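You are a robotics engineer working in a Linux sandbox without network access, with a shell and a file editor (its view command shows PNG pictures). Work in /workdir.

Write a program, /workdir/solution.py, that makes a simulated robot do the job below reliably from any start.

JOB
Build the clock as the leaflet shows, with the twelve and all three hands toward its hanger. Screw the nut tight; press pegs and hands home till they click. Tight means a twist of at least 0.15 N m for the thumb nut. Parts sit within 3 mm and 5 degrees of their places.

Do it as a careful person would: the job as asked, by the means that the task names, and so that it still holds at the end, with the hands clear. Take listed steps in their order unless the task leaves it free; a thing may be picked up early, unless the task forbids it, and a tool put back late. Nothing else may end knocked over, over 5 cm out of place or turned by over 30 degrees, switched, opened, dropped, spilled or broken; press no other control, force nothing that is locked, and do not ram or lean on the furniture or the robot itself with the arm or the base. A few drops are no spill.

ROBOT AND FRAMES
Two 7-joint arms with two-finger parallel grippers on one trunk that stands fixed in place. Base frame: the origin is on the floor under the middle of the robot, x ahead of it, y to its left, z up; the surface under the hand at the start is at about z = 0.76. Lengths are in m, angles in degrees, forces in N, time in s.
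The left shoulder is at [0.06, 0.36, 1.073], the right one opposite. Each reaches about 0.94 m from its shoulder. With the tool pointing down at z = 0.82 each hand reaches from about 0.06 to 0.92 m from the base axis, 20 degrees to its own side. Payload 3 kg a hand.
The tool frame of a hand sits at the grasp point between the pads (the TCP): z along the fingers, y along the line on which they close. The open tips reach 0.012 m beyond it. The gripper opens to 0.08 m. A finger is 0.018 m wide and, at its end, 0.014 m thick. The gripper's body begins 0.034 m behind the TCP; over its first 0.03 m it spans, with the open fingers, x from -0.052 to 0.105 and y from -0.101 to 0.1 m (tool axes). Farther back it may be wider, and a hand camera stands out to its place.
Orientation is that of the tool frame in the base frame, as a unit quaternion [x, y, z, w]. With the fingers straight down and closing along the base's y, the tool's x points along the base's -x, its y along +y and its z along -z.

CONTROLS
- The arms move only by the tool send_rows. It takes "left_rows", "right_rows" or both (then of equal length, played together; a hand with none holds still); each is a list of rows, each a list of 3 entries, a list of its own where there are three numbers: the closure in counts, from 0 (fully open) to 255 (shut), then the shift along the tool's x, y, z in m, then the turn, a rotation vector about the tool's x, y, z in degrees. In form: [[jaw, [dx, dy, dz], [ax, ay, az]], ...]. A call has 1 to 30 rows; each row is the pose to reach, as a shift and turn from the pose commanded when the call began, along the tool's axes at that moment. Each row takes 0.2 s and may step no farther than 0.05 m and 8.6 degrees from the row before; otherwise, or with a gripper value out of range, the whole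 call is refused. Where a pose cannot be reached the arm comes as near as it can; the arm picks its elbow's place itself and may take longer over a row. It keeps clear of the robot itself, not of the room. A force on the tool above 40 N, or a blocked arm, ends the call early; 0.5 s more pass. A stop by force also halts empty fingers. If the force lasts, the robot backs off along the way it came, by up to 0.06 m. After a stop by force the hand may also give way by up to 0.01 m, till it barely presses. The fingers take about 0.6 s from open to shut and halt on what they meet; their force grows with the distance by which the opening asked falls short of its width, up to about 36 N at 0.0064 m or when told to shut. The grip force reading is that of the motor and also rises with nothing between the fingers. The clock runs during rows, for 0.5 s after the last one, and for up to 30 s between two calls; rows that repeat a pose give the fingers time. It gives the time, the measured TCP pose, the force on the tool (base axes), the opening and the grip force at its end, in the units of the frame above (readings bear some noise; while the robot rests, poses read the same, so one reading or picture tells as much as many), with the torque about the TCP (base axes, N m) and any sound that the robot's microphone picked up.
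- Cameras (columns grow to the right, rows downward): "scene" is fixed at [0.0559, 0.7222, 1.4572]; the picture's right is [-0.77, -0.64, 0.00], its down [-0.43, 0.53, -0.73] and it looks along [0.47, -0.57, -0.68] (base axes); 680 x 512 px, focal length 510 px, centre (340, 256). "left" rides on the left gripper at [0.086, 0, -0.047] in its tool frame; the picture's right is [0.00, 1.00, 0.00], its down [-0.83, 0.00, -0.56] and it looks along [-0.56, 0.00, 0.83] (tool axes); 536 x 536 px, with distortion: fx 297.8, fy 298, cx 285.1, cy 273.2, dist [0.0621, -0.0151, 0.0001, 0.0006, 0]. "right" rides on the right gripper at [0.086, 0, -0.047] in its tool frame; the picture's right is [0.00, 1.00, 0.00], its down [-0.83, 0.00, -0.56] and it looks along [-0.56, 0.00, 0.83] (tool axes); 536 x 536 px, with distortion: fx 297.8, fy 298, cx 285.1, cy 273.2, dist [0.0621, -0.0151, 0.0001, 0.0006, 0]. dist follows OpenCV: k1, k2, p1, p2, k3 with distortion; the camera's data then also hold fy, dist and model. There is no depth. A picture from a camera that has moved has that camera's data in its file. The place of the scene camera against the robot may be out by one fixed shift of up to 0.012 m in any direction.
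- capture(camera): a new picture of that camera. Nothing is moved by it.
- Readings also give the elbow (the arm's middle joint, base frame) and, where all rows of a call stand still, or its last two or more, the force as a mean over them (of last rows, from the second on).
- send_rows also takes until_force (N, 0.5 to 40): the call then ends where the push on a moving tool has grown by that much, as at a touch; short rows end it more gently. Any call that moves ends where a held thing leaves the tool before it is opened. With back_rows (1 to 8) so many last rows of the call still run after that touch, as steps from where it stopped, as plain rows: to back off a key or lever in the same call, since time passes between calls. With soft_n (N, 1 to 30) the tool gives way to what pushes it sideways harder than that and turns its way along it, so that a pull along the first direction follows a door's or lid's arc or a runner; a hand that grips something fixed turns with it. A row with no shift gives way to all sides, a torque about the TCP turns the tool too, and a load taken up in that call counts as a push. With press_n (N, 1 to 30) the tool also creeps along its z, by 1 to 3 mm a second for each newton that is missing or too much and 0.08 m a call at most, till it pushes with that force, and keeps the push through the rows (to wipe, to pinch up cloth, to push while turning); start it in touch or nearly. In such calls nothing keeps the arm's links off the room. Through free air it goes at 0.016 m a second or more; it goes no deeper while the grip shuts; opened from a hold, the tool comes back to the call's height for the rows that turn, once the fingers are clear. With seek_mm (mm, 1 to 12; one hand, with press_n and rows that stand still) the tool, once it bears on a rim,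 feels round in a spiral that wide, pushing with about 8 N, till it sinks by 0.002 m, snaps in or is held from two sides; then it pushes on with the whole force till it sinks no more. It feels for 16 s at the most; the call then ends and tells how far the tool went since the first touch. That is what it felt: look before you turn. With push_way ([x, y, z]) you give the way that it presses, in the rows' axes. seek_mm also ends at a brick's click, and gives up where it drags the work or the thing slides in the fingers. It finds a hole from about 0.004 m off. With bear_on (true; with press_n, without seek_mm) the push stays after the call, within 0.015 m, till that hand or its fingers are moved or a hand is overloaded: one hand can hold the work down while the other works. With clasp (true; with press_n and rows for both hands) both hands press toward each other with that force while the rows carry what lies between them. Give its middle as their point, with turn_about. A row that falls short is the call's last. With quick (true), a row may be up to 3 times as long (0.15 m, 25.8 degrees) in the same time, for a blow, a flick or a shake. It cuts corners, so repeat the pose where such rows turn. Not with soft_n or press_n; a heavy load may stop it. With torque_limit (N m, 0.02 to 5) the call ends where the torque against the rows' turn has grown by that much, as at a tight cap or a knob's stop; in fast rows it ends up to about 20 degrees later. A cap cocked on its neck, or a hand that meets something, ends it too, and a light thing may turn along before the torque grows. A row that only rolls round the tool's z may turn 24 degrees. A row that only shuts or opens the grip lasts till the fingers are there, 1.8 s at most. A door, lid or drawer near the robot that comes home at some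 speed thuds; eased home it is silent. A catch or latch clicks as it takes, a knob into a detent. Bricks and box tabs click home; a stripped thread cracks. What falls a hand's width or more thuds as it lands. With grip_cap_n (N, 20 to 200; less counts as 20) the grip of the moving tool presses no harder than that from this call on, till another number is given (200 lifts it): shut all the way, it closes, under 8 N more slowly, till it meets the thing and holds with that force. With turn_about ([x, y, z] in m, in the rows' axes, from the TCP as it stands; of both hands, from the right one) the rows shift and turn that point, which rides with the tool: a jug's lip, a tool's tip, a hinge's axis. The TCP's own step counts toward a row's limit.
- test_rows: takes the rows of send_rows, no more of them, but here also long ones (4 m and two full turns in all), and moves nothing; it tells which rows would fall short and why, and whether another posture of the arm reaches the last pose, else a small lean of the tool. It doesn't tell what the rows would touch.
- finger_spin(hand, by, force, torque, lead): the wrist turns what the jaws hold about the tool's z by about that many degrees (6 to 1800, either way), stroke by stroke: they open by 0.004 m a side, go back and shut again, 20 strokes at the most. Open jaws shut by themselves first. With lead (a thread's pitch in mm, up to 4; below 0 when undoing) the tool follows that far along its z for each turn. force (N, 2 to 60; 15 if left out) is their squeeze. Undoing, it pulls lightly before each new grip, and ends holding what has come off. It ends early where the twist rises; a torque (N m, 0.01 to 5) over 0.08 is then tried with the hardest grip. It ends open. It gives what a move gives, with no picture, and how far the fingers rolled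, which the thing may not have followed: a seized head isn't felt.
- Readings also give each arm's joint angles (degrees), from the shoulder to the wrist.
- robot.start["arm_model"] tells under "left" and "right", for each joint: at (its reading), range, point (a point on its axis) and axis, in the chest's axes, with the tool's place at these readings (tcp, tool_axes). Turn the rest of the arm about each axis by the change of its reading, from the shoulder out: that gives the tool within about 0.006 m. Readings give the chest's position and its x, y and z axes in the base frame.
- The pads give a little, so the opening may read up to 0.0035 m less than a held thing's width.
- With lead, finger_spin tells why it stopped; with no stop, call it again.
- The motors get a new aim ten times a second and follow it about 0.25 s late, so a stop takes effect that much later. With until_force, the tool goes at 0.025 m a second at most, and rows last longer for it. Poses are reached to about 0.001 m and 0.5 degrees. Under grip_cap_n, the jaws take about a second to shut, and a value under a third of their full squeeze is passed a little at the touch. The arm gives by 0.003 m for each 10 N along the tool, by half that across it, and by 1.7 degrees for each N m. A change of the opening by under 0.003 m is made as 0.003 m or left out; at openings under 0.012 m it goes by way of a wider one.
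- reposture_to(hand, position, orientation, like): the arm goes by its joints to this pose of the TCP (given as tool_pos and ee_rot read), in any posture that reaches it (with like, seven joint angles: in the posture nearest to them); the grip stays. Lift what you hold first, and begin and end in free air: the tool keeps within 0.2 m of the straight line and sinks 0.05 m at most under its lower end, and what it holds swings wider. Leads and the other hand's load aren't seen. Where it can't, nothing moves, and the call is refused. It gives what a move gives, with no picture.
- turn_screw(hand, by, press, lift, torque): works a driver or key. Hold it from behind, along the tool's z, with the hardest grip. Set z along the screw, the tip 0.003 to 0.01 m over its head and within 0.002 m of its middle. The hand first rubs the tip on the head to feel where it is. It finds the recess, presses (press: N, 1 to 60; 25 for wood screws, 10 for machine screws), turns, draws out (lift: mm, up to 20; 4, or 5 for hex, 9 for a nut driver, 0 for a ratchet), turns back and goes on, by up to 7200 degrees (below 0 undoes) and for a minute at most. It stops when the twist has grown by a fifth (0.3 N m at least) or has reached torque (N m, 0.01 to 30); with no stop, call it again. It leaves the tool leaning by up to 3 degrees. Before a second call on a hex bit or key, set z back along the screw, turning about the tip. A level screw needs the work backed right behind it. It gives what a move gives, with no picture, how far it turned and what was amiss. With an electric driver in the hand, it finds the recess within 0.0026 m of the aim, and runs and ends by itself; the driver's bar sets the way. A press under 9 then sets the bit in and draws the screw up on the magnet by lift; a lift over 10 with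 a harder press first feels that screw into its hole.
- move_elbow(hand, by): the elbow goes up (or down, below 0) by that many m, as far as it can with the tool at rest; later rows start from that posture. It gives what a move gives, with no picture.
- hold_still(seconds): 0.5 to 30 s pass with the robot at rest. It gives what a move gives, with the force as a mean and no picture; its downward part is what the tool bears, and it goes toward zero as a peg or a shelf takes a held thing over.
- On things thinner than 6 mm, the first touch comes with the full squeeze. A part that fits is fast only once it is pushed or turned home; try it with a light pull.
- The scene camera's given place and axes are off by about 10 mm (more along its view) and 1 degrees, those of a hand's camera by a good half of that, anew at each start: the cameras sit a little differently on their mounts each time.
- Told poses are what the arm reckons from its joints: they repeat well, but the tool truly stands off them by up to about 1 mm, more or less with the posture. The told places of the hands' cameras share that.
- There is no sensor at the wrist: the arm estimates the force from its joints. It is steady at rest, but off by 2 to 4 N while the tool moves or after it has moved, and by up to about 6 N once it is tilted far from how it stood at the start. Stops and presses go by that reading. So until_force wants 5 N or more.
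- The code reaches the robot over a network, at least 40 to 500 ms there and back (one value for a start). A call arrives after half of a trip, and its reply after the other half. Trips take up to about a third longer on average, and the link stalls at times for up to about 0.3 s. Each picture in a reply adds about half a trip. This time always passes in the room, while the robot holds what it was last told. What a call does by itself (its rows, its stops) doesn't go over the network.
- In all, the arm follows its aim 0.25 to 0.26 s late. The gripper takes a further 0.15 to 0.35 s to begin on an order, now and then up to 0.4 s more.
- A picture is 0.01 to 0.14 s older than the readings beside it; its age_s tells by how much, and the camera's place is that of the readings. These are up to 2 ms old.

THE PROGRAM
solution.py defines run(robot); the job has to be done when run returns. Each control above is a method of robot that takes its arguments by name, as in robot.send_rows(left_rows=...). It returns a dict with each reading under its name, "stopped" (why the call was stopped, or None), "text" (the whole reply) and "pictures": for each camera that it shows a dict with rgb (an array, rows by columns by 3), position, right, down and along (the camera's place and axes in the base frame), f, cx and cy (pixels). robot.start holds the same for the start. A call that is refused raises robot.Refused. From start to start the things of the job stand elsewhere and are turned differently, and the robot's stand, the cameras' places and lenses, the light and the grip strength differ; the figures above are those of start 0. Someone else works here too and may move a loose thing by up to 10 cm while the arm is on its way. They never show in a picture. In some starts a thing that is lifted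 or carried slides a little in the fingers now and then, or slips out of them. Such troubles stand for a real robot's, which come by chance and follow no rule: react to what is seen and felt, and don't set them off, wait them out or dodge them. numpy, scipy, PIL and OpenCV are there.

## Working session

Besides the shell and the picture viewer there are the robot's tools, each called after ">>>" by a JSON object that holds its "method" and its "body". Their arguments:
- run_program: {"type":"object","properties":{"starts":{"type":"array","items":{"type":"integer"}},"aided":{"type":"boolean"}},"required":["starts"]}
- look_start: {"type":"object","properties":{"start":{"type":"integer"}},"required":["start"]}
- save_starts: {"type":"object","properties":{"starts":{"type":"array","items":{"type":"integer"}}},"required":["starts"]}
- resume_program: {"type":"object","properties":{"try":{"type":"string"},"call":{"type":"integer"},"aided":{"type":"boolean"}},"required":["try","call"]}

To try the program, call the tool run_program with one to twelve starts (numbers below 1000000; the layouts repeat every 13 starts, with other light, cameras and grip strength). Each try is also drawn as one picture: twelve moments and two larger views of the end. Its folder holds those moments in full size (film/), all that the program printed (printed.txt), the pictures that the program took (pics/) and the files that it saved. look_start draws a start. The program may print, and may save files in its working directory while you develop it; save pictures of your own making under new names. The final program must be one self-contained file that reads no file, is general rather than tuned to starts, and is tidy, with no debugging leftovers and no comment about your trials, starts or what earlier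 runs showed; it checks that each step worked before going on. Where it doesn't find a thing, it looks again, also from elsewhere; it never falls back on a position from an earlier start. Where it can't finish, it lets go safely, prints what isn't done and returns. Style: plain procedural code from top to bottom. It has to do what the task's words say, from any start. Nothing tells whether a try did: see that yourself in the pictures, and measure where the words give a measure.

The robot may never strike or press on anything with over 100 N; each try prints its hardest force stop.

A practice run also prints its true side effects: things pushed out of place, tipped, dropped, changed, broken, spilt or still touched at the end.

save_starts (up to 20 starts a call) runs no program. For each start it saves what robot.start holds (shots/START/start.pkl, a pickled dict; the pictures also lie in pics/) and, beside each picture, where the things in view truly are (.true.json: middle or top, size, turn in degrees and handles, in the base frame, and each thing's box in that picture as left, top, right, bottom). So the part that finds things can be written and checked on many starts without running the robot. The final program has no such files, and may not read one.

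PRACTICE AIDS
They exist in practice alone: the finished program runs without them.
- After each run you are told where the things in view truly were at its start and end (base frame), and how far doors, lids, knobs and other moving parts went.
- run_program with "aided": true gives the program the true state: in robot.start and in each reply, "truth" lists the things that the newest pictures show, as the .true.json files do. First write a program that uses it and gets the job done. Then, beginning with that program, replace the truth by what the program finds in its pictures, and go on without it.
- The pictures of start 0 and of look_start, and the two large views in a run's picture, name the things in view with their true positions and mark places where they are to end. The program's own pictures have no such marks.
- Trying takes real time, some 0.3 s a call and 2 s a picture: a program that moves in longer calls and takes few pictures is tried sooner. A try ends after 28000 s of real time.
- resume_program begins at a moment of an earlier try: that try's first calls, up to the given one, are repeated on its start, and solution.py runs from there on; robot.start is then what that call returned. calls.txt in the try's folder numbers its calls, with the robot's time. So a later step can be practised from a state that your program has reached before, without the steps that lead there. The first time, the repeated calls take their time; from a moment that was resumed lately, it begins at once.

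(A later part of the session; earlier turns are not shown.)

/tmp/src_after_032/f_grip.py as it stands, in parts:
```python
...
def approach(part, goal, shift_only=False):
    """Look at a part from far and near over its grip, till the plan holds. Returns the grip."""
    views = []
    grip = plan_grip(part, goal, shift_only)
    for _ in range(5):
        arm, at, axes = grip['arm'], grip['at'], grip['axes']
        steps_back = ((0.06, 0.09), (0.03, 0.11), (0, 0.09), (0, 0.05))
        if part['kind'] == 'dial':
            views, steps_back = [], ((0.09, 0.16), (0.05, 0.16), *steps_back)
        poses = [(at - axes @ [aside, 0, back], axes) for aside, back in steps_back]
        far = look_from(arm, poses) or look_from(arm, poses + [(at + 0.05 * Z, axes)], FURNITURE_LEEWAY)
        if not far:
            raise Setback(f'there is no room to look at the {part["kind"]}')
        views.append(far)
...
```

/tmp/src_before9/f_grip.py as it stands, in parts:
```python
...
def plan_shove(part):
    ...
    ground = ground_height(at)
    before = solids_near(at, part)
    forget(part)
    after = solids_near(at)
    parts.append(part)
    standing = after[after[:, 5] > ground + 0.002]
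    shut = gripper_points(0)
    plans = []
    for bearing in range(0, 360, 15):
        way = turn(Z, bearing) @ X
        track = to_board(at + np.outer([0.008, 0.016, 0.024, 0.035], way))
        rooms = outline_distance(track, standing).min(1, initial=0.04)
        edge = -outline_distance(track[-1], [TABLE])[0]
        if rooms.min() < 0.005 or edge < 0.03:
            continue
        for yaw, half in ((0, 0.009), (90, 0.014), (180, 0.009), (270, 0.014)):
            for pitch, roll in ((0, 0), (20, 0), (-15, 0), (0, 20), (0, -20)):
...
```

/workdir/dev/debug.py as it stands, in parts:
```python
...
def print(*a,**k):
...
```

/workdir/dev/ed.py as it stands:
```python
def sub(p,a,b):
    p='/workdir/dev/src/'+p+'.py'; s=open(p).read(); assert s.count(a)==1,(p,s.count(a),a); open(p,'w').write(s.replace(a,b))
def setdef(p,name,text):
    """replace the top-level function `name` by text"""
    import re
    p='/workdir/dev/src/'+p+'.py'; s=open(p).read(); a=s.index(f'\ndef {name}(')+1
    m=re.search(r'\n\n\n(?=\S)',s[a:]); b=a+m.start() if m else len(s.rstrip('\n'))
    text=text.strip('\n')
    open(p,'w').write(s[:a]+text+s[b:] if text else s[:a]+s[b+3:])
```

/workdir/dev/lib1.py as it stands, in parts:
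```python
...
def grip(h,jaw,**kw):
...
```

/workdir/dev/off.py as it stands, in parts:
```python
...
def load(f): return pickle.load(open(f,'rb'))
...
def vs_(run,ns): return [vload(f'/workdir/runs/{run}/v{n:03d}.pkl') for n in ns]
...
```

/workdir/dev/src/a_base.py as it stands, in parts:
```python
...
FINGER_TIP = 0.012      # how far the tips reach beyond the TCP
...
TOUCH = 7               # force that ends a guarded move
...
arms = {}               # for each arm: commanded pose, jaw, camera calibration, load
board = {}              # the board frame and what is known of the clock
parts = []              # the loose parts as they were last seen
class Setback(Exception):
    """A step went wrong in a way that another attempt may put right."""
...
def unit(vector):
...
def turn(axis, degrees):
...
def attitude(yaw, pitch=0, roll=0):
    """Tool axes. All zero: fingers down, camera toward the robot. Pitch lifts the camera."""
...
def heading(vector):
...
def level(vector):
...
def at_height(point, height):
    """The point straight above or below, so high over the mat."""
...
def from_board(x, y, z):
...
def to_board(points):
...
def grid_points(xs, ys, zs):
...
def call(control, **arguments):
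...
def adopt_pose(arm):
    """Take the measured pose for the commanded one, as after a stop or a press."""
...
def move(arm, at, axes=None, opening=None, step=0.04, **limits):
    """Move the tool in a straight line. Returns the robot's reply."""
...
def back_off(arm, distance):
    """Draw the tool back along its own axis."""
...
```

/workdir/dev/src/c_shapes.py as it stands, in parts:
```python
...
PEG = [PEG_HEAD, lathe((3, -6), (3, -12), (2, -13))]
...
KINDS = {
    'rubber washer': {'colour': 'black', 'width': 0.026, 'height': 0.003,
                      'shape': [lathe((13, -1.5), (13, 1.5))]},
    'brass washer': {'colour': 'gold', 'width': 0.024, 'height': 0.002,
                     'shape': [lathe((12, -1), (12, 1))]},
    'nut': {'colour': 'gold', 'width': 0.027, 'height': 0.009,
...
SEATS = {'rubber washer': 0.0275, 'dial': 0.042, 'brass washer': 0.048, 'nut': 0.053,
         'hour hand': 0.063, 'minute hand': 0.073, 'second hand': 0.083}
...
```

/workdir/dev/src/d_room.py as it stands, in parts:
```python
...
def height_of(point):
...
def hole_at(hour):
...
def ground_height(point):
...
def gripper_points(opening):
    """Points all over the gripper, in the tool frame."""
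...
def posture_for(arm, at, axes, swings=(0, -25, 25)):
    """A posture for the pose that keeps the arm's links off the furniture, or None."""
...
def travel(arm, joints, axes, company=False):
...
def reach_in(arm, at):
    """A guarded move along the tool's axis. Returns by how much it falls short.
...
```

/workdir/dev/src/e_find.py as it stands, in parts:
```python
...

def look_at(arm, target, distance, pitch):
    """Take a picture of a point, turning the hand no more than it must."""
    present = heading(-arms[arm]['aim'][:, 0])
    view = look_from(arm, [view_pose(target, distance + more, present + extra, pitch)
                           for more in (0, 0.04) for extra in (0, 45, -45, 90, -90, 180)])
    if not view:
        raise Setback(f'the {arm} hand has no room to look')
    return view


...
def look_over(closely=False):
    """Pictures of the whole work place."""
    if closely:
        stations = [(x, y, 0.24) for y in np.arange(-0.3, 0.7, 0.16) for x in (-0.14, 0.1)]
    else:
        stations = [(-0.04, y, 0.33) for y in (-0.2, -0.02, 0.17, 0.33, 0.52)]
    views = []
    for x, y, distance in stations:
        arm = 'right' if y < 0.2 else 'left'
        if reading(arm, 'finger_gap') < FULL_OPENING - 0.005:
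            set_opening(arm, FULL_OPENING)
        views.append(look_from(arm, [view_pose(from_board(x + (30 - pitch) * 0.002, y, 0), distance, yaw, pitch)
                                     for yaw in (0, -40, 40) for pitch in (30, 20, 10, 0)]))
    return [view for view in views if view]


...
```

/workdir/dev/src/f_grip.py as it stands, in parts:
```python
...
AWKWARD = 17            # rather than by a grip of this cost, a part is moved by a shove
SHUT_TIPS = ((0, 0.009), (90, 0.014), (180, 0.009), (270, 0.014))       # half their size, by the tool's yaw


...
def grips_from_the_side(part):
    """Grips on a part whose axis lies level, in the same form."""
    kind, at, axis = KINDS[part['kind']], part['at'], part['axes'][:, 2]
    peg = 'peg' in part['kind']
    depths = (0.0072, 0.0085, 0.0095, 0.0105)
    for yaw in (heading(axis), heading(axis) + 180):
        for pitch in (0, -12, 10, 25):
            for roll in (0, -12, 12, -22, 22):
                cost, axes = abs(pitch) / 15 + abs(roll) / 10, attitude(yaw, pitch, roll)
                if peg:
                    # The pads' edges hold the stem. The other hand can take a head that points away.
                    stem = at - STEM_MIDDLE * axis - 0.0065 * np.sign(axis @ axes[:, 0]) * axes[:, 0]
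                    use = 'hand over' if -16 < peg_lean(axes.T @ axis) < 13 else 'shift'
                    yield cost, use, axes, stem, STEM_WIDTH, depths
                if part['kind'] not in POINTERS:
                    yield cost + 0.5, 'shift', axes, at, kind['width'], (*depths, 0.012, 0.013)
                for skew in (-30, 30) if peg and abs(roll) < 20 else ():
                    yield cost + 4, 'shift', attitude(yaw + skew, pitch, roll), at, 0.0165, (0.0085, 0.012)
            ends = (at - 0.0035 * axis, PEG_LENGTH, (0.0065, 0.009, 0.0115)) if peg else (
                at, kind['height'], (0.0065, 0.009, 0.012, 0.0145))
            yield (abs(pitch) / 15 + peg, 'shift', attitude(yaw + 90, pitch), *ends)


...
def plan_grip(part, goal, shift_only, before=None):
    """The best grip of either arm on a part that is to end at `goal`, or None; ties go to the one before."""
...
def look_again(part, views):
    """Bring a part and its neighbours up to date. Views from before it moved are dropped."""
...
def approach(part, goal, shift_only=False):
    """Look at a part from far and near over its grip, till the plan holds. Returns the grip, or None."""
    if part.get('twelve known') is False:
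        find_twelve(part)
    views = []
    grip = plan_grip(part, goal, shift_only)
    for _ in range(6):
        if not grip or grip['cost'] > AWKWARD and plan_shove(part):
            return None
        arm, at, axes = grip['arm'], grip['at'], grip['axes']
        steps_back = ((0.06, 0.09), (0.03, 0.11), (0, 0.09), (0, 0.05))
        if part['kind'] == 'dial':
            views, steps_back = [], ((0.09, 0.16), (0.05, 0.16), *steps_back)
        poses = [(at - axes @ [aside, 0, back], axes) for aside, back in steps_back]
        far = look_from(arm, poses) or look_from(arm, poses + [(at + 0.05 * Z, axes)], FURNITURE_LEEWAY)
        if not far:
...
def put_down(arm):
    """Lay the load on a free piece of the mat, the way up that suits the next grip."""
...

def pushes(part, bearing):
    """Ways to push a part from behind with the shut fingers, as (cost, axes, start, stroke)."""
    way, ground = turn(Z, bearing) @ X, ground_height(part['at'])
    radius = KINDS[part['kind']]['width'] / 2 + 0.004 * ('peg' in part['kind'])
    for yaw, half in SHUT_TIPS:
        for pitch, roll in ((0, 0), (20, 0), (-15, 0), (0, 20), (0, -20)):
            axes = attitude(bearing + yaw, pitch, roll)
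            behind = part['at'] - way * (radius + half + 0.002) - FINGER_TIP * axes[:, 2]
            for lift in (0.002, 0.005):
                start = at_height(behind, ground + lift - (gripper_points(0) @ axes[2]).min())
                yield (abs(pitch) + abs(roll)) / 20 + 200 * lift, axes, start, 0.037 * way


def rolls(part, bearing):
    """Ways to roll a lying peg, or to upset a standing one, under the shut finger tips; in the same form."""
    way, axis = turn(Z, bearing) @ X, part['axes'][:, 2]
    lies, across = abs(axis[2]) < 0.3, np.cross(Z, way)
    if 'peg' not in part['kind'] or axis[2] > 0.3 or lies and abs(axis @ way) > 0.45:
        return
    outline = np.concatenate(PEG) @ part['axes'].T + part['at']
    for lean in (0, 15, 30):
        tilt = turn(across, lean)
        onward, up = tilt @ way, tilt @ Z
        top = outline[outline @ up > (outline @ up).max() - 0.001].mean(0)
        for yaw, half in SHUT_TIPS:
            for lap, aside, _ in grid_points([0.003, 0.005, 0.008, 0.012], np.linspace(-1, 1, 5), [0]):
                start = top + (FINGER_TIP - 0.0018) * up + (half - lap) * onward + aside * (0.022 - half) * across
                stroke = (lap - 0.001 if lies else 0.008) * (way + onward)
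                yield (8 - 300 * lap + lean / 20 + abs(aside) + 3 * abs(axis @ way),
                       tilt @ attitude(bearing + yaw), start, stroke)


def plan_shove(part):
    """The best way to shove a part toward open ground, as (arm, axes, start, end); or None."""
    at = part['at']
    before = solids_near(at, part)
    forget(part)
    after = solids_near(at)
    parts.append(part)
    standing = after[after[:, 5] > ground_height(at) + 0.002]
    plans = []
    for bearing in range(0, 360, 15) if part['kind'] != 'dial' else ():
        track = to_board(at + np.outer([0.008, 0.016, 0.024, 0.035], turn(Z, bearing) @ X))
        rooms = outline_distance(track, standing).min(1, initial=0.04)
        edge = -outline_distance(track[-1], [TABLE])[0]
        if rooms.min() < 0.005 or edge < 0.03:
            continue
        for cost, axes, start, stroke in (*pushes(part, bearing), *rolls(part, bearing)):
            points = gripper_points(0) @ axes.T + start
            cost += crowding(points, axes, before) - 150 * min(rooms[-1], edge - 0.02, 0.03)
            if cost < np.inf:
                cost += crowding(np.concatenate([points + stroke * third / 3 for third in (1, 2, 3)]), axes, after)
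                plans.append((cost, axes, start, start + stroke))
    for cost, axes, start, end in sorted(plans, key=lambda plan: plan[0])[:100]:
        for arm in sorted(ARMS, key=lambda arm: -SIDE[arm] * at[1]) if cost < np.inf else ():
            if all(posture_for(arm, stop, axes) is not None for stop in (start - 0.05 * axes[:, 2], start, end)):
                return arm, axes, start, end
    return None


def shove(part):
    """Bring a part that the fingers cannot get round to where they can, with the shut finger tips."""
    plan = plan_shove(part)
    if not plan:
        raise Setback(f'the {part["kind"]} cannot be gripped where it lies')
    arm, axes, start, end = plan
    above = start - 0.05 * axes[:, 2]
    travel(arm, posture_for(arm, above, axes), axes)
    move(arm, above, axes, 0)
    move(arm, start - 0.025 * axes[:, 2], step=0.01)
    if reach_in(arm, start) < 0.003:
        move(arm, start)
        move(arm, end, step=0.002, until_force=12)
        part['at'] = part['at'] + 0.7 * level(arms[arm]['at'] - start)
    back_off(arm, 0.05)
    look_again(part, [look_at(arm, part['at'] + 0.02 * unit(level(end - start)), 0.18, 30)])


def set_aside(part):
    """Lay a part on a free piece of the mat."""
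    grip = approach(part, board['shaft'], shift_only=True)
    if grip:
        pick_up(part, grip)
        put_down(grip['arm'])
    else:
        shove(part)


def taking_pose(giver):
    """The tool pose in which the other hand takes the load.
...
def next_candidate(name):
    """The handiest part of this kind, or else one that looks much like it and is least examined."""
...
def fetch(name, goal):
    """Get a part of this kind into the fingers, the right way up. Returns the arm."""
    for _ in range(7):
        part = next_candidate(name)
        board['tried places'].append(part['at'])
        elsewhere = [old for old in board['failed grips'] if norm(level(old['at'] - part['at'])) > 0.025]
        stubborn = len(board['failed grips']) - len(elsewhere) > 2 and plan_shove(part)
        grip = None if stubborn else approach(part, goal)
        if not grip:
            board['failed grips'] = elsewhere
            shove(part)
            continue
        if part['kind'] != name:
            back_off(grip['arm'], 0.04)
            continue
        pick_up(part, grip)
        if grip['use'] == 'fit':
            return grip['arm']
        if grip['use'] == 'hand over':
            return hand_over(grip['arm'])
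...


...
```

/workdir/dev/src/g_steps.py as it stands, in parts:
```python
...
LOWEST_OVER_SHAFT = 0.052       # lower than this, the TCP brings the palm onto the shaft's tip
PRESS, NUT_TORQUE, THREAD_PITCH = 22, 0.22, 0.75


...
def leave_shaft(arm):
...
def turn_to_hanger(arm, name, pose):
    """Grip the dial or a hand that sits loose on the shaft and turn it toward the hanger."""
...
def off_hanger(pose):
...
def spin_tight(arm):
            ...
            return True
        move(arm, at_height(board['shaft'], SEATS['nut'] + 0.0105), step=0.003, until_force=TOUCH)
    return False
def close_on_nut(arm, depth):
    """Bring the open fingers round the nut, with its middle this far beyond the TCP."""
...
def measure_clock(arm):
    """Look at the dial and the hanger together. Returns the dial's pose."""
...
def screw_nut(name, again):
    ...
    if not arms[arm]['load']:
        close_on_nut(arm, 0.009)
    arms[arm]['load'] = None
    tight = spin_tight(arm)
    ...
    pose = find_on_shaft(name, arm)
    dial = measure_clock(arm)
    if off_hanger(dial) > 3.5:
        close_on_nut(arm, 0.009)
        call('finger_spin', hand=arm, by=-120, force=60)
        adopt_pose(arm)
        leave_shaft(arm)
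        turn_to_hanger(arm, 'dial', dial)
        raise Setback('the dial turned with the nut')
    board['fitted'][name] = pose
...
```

```bash
cd /workdir/dev; python - <<'E'
from ed import *
sub('g_steps','''    for _ in range(5):
        reply = call('finger_spin', hand=arm, by=1800''','''    for depth in (0.0125, 0.0115, 0.0105, 0.0105, 0.0105):
        reply = call('finger_spin', hand=arm, by=1800''')
sub('g_steps','''        move(arm, at_height(board['shaft'], SEATS['nut'] + 0.0105), step=0.003, until_force=TOUCH)''',
'''        # The finger tips must stay clear of the dial's hub, or they would turn it.
        move(arm, at_height(board['shaft'], SEATS['nut'] + depth), step=0.003, until_force=TOUCH)''')
sub('g_steps','''    dial = measure_clock(arm)
    if off_hanger(dial) > 3.5:
        close_on_nut(arm, 0.009)
        call('finger_spin', hand=arm, by=-120, force=60)
        adopt_pose(arm)
        leave_shaft(arm)
        turn_to_hanger(arm, 'dial', dial)
''','''    if off_hanger(measure_clock(arm)) > 3:
        close_on_nut(arm, NUT_DEPTH)
        call('finger_spin', hand=arm, by=-180, lead=-THREAD_PITCH, force=60, torque=4 * NUT_TORQUE)
        adopt_pose(arm)
        leave_shaft(arm)
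        turn_to_hanger(arm, 'dial', measure_clock(arm))
''')
sub('g_steps','''        close_on_nut(arm, 0.009)
    arms[arm]['load'] = None''','''        close_on_nut(arm, NUT_DEPTH)
    arms[arm]['load'] = None''')
sub('g_steps','''PRESS, NUT_TORQUE, THREAD_PITCH = 22, 0.22, 0.75
''','''PRESS = 22
NUT_TORQUE, THREAD_PITCH = 0.22, 0.75       # in N m and mm
NUT_DEPTH = 0.011               # how far beyond the TCP the nut is held on the shaft
''')
setdef('f_grip','pushes','''
def pushes(part, bearing):
    """Ways to push a part from behind with the shut fingers, as (cost, axes, start, stroke)."""
    way, ground = turn(Z, bearing) @ X, ground_height(part['at'])
    radius = KINDS[part['kind']]['width'] / 2 + 0.004 * ('peg' in part['kind'])
    for yaw, half, broad in SHUT_TIPS:
        for pitch, roll in ((0, 0), (20, 0), (-15, 0), (0, 20), (0, -20)):
            axes = attitude(bearing + yaw, pitch, roll)
            behind = part['at'] - way * (radius + half + 0.002) - FINGER_TIP * axes[:, 2]
            lowest = (gripper_points(0) @ axes[2]).min()
            for lift, aside, _ in grid_points([0.002, 0.005], [-0.7, 0, 0.7], [0]):
                start = at_height(behind + aside * broad * np.cross(Z, way), ground + lift - lowest)
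                yield (abs(pitch) + abs(roll)) / 20 + 200 * lift + 2 * abs(aside), axes, start, 0.037 * way
''')
setdef('f_grip','rolls','''
def rolls(part, bearing):
    """Ways to roll a lying peg, or to upset a standing one, under the shut finger tips; in the same form."""
    way, axis = turn(Z, bearing) @ X, part['axes'][:, 2]
    lies, across = abs(axis[2]) < 0.3, np.cross(Z, way)
    outline = np.concatenate(PEG) @ part['axes'].T + part['at']
    in_hole = height_of(outline).min() < ground_height(part['at']) - 0.004
    if 'peg' not in part['kind'] or in_hole or lies and abs(axis @ way) > 0.45:
        return
    for lean in (0, 14, 27, 38):
        tilt = turn(across, lean)
        onward, up = tilt @ way, tilt @ Z
        top = outline[outline @ up > (outline @ up).max() - 0.001].mean(0)
        for yaw, half, broad in SHUT_TIPS:
            # The peg stays under the tips for as far as they lap over it.
            for lap, aside, _ in grid_points([0.005, 0.008, 0.012], np.linspace(-0.9, 0.9, 5), [0]):
                start = top + (FINGER_TIP - 0.0018) * up + (half - lap) * onward + aside * broad * across
                stroke = (lap - 0.001 if lies else 0.008) * (way + onward)
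                yield (12 - 600 * lap + lean / 30 + abs(aside) + 3 * abs(axis @ way),
                       tilt @ attitude(bearing + yaw), start, stroke)
''')
sub('f_grip','''SHUT_TIPS = ((0, 0.009), (90, 0.014), (180, 0.009), (270, 0.014))       # half their size, by the tool's yaw
''','''# For each yaw of the tool, half the length and half the breadth of the shut finger tips.
SHUT_TIPS = ((0, 0.009, 0.014), (90, 0.014, 0.009), (180, 0.009, 0.014), (270, 0.014, 0.009))
''')
sub('f_grip','''            yield (abs(pitch) / 15 + peg, 'shift', attitude(yaw + 90, pitch), *ends)
''','''            for skew in (0, -20, 20) if peg else (0,):
                yield (abs(pitch) / 15 + peg + abs(skew) / 5, 'shift', attitude(yaw + 90 + skew, pitch), *ends)
''')
sub('f_grip',"for bearing in range(0, 360, 15) if part['kind'] != 'dial' else ():","for bearing in range(0, 360, 15):")
sub('f_grip','''        if not grip or grip['cost'] > AWKWARD and plan_shove(part):''','''        if not grip or grip['cost'] > AWKWARD and part['kind'] != 'dial' and plan_shove(part):''')
setdef('f_grip','shove','''
def shove(part):
    """Bring a part that the fingers cannot get round to where they can, with the shut finger tips."""
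    plan = plan_shove(part)
    part['looks'] = 0
    if not plan:
        raise Setback(f'the {part["kind"]} cannot be gripped where it lies')
    arm, axes, start, end = plan
    above = start - 0.05 * axes[:, 2]
    travel(arm, posture_for(arm, above, axes), axes)
    move(arm, above, axes, 0)
    move(arm, start - 0.025 * axes[:, 2], step=0.01)
    if reach_in(arm, start) < 0.003:
        move(arm, start)
        move(arm, end, step=0.002, until_force=12)
        part['at'] = part['at'] + 0.7 * level(arms[arm]['at'] - start)
    back_off(arm, 0.05)


def work_free(part):
    """Deal with a part that no grip fits: look at it closely or, if that has been done, shove it."""
    if part['kind'] == 'dial':
        raise Setback('the dial cannot be gripped where it lies')
    if part.get('looks'):
        shove(part)
    else:
        beside = part['at'] + 0.025 * unit(level(part['at'] - board['shaft']))
        look_again(part, [look_at(nearest_arm(beside), beside, 0.18, 30)])
''')
sub('f_grip','''        put_down(grip['arm'])
    else:
        shove(part)''','''        put_down(grip['arm'])
    else:
        work_free(part)''')
sub('f_grip','''            board['failed grips'] = elsewhere
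            shove(part)''','''            board['failed grips'] = elsewhere
            work_free(part)''')
sub('f_grip','''    for _ in range(7):
        part = next_candidate(name)''','''    for _ in range(9):
        part = next_candidate(name)''')
sub('e_find','''def look_at(''','''def nearest_arm(point):
    return 'right' if to_board(point)[1] < 0.2 else 'left'


def look_at(''')
sub('e_find','''        arm = 'right' if y < 0.2 else 'left'
''','''        arm = nearest_arm(from_board(x, y, 0))
''')
E
grep -n "stubborn" src/f_grip.py
cat > t36.py <<'E'
from off import *
v=vs_('040_start156',[127])[0]
board['failed grips']=[]
sh=to_board(board['shaft'])
def _ypr(R): y,p,r=Rotation.from_matrix(R@np.diag([-1.,1,-1])).as_euler('ZYX',degrees=True); return [round(y),round(p),round(-r)]
extra=[(np.array([.0145,-.1145,.007]),turn(Z,-19)@turn(Y,90),0,0),(np.array([.0145,-.1145,.007]),turn(Z,160)@turn(Y,90),0,0)] if sys.argv[1]=='1' else [(np.array([.1,-.04,.013]),np.eye(3),0,0),(np.array([-.04,-.099,.013]),np.eye(3),0,0),(np.array([-.089,.0425,.007]),turn(Z,101)@turn(Y,90),0,0),(np.array([-.089,.0445,.007]),turn(Z,-79)@turn(Y,90),0,0)]
for loc,axes,g,s in extra+pickle.load(open(f'/tmp/mc{sys.argv[1]}.pkl','rb')):
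    if g or (loc[0]>0.113 and abs(loc[1])<0.02): continue
    p={'kind':'gold peg','at':from_board(*(loc+sh)),'axes':axes}; parts[:]=[p]
    t=time.time(); r=plan_shove(p); t=time.time()-t; g=plan_grip(p,hole_at(11)+0.006*Z,False)
    print((loc*1000).round(),'up' if abs(axes[2,2])>.5 else round(heading(-axes[:,2])),r and (r[0][0],_ypr(r[1]),round(heading(r[3]-r[2])),round(1000*norm(r[3]-r[2]))),round(t,1),g and round(g['cost']),flush=True)
E
(OMP_NUM_THREADS=1 timeout 550 python t36.py 1 > /tmp/m1.txt &  OMP_NUM_THREADS=1 timeout 550 python t36.py 2 > /tmp/m2.txt; wait); cat /tmp/m1.txt /tmp/m2.txt
```

```text
546:        stubborn = len(board['failed grips']) - len(elsewhere) > 2 and plan_shove(part)
547:        grip = None if stubborn else approach(part, goal)
[  14. -114.    7.] 161 ('r', [90, -15, 0], 0, 37) 1.0 15
[  14. -114.    7.] -20 ('r', [90, -15, 0], 0, 37) 1.0 14
[-84.  59.   7.] 90 ('r', [45, 0, 20], 45, 37) 2.0 17
[-37. -95.   7.] -178 ('l', [-105, 38, 0], -105, 21) 1.4 None
[-39. 101.   7.] -108 ('l', [-105, 0, -14], 165, 8) 1.7 None
[-46. -92.   7.] 16 ('l', [-90, 27, 0], -90, 21) 1.8 None
[-90.  44.   7.] 69 ('r', [-120, 0, -14], 150, 8) 2.0 None
[ 70. -73.   7.] 13 ('l', [135, -15, 0], -135, 37) 2.0 16
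[-41. -98.   7.] 82 ('l', [90, 0, 14], 180, 14) 2.0 None
[88. 45.  6.] up ('l', [-165, 0, -14], 105, 16) 2.6 None
[ 94. -44.   7.] -6 ('l', [180, 0, 14], -90, 22) 2.0 None
[ 45. -93.   7.] 51 ('l', [-15, 38, 0], -15, 21) 2.0 None
[91. 44.  7.] 149 ('l', [150, 0, -14], 60, 8) 1.7 None
[-48.  88.   7.] 68 ('l', [-105, 0, -14], 165, 14) 1.9 None
[115.  29.   7.] -60 ('l', [15, 27, 0], 15, 14) 1.7 None
[-118.  -13.    7.] 118 ('l', [0, 0, 0], -90, 37) 0.9 14
[115.  27.   6.] up ('r', [-165, 0, -27], 105, 16) 3.3 None
[84. 55.  7.] 104 ('l', [30, 27, 0], 30, 14) 1.9 15
[-79.  68.   7.] 23 ('l', [60, 0, 20], 60, 37) 2.6 15
[116.  22.   7.] -73 ('l', [30, 38, 0], 30, 8) 1.2 None
[-55. -85.   7.] 127 ('l', [-120, 27, 0], -120, 14) 2.1 17
[100. -40.  13.] up ('l', [-15, 27, 0], -15, 16) 4.1 None
[-40. -99.  13.] up ('l', [-105, 27, 0], -105, 16) 3.9 None
[-89.  42.   7.] -79 ('l', [180, 38, 0], 180, 13) 1.6 None
[-89.  44.   7.] 101 ('l', [180, 38, 0], 180, 21) 1.7 None
[ 47. -88.   6.] up ('l', [105, 0, 0], 15, 16) 3.4 None
[61. 83.  7.] -71 ('l', [-135, -15, 0], 135, 37) 2.4 20
[96. 38.  7.] 97 ('l', [15, 38, 0], 15, 21) 1.9 None
[-15. 116.   7.] -153 ('l', [-90, 0, 0], 180, 37) 2.0 15
[-63.  81.   7.] -115 ('r', [-45, -15, 0], 45, 37) 2.4 16
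[-95.  40.   6.] up ('l', [0, 0, 27], 90, 16) 3.5 None
[  39. -100.    7.] 6 ('r', [-75, 27, 0], -75, 21) 1.7 None
[-57. -85.   7.] 110 ('l', [-150, 38, 0], -150, 21) 2.3 25
[ 95. -38.   7.] 4 ('l', [180, 0, 14], -90, 8) 1.7 None
[-86. -54.   7.] 155 ('l', [0, 0, 0], -90, 22) 2.2 23
[-43.  92.   7.] -132 ('l', [120, 27, 0], 120, 14) 1.6 None
[117. -35.   7.] -172 ('l', [135, 0, 0], 45, 37) 2.6 16
[-42. -99.   7.] -83 ('l', [90, 0, 14], 180, 14) 2.3 None
[ 39. 101.   7.] -8 ('l', [165, 0, -14], 75, 22) 2.0 None
[40. 95.  6.] up ('l', [-15, 0, 27], 75, 16) 3.1 None
[ 36. -93.   7.] -5 ('l', [-90, 27, 0], -90, 14) 1.2 None
[42. 97.  7.] -112 ('l', [0, 27, 0], 0, 21) 1.6 None
[ -8. 118.   7.] 23 ('l', [-90, 0, 0], 180, 37) 2.7 13
[-68.  74.   7.] -155 ('r', [-45, -15, 0], 45, 37) 2.3 16
[-79. -60.   7.] -90 ('r', [45, -15, 0], 135, 37) 1.9 None
[48. 88.  7.] -8 ('l', [60, 27, 0], 60, 14) 1.9 None
```

```bash
cd /workdir/dev; ls; wc -l src/*.py; cat build.sh; ls ../runs | tail -15
```

```text
build.sh
cal1.py
cal2.py
debug.py
e1.py
e10.py
e11.py
e12.py
e13.py
e14.py
e15.py
e16.py
e17.py
e18.py
e19.py
e2.py
e20.py
e21.py
e3.py
e4.py
e5.py
e6.py
e7.py
e8.py
e9.py
ed.py
geo.py
kin.py
lg.sh
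lib0.py
lib1.py
mont.py
off.py
src
sv.py
t1.py
t10.py
t11.py
t12.py
t13.py
t14.py
t15.py
t16.py
t17.py
t18.py
t19.py
t2.py
t20.py
t21.py
t22.py
t23.py
t24.py
t25.py
t26.py
t27.py
t28.py
t29.py
t29s.py
t30.py
t31.py
t32.py
t33.py
t34.py
t35.py
t36.py
t5.py
t6.py
t7.py
t8.py
t9.py
v.py
x1.py
x10.py
x2.py
x3.py
x3a.py
x4.py
x5.py
x6.py
x7.py
x8.py
x9.py
xr.py
   215 src/a_base.py
   151 src/b_camera.py
   138 src/c_shapes.py
   341 src/d_room.py
   484 src/e_find.py
   569 src/f_grip.py
   533 src/g_steps.py
  2431 total
#!/bin/bash
# build.sh [extra.py]  -> debug build;  build.sh final -> final build
cd /workdir
if [ "$1" = final ]; then cat dev/src/*.py > solution.py; else cat dev/src/*.py dev/debug.py $1 > solution.py; fi
python -m pyflakes solution.py 2>/dev/null; python -m py_compile solution.py && wc -l solution.py
040_start150
040_start151
040_start152
040_start153
040_start154
040_start155
040_start156
040_start157
040_start158
040_start159
041_start159
042_start1
042_start10
042_start12
042_start3
```

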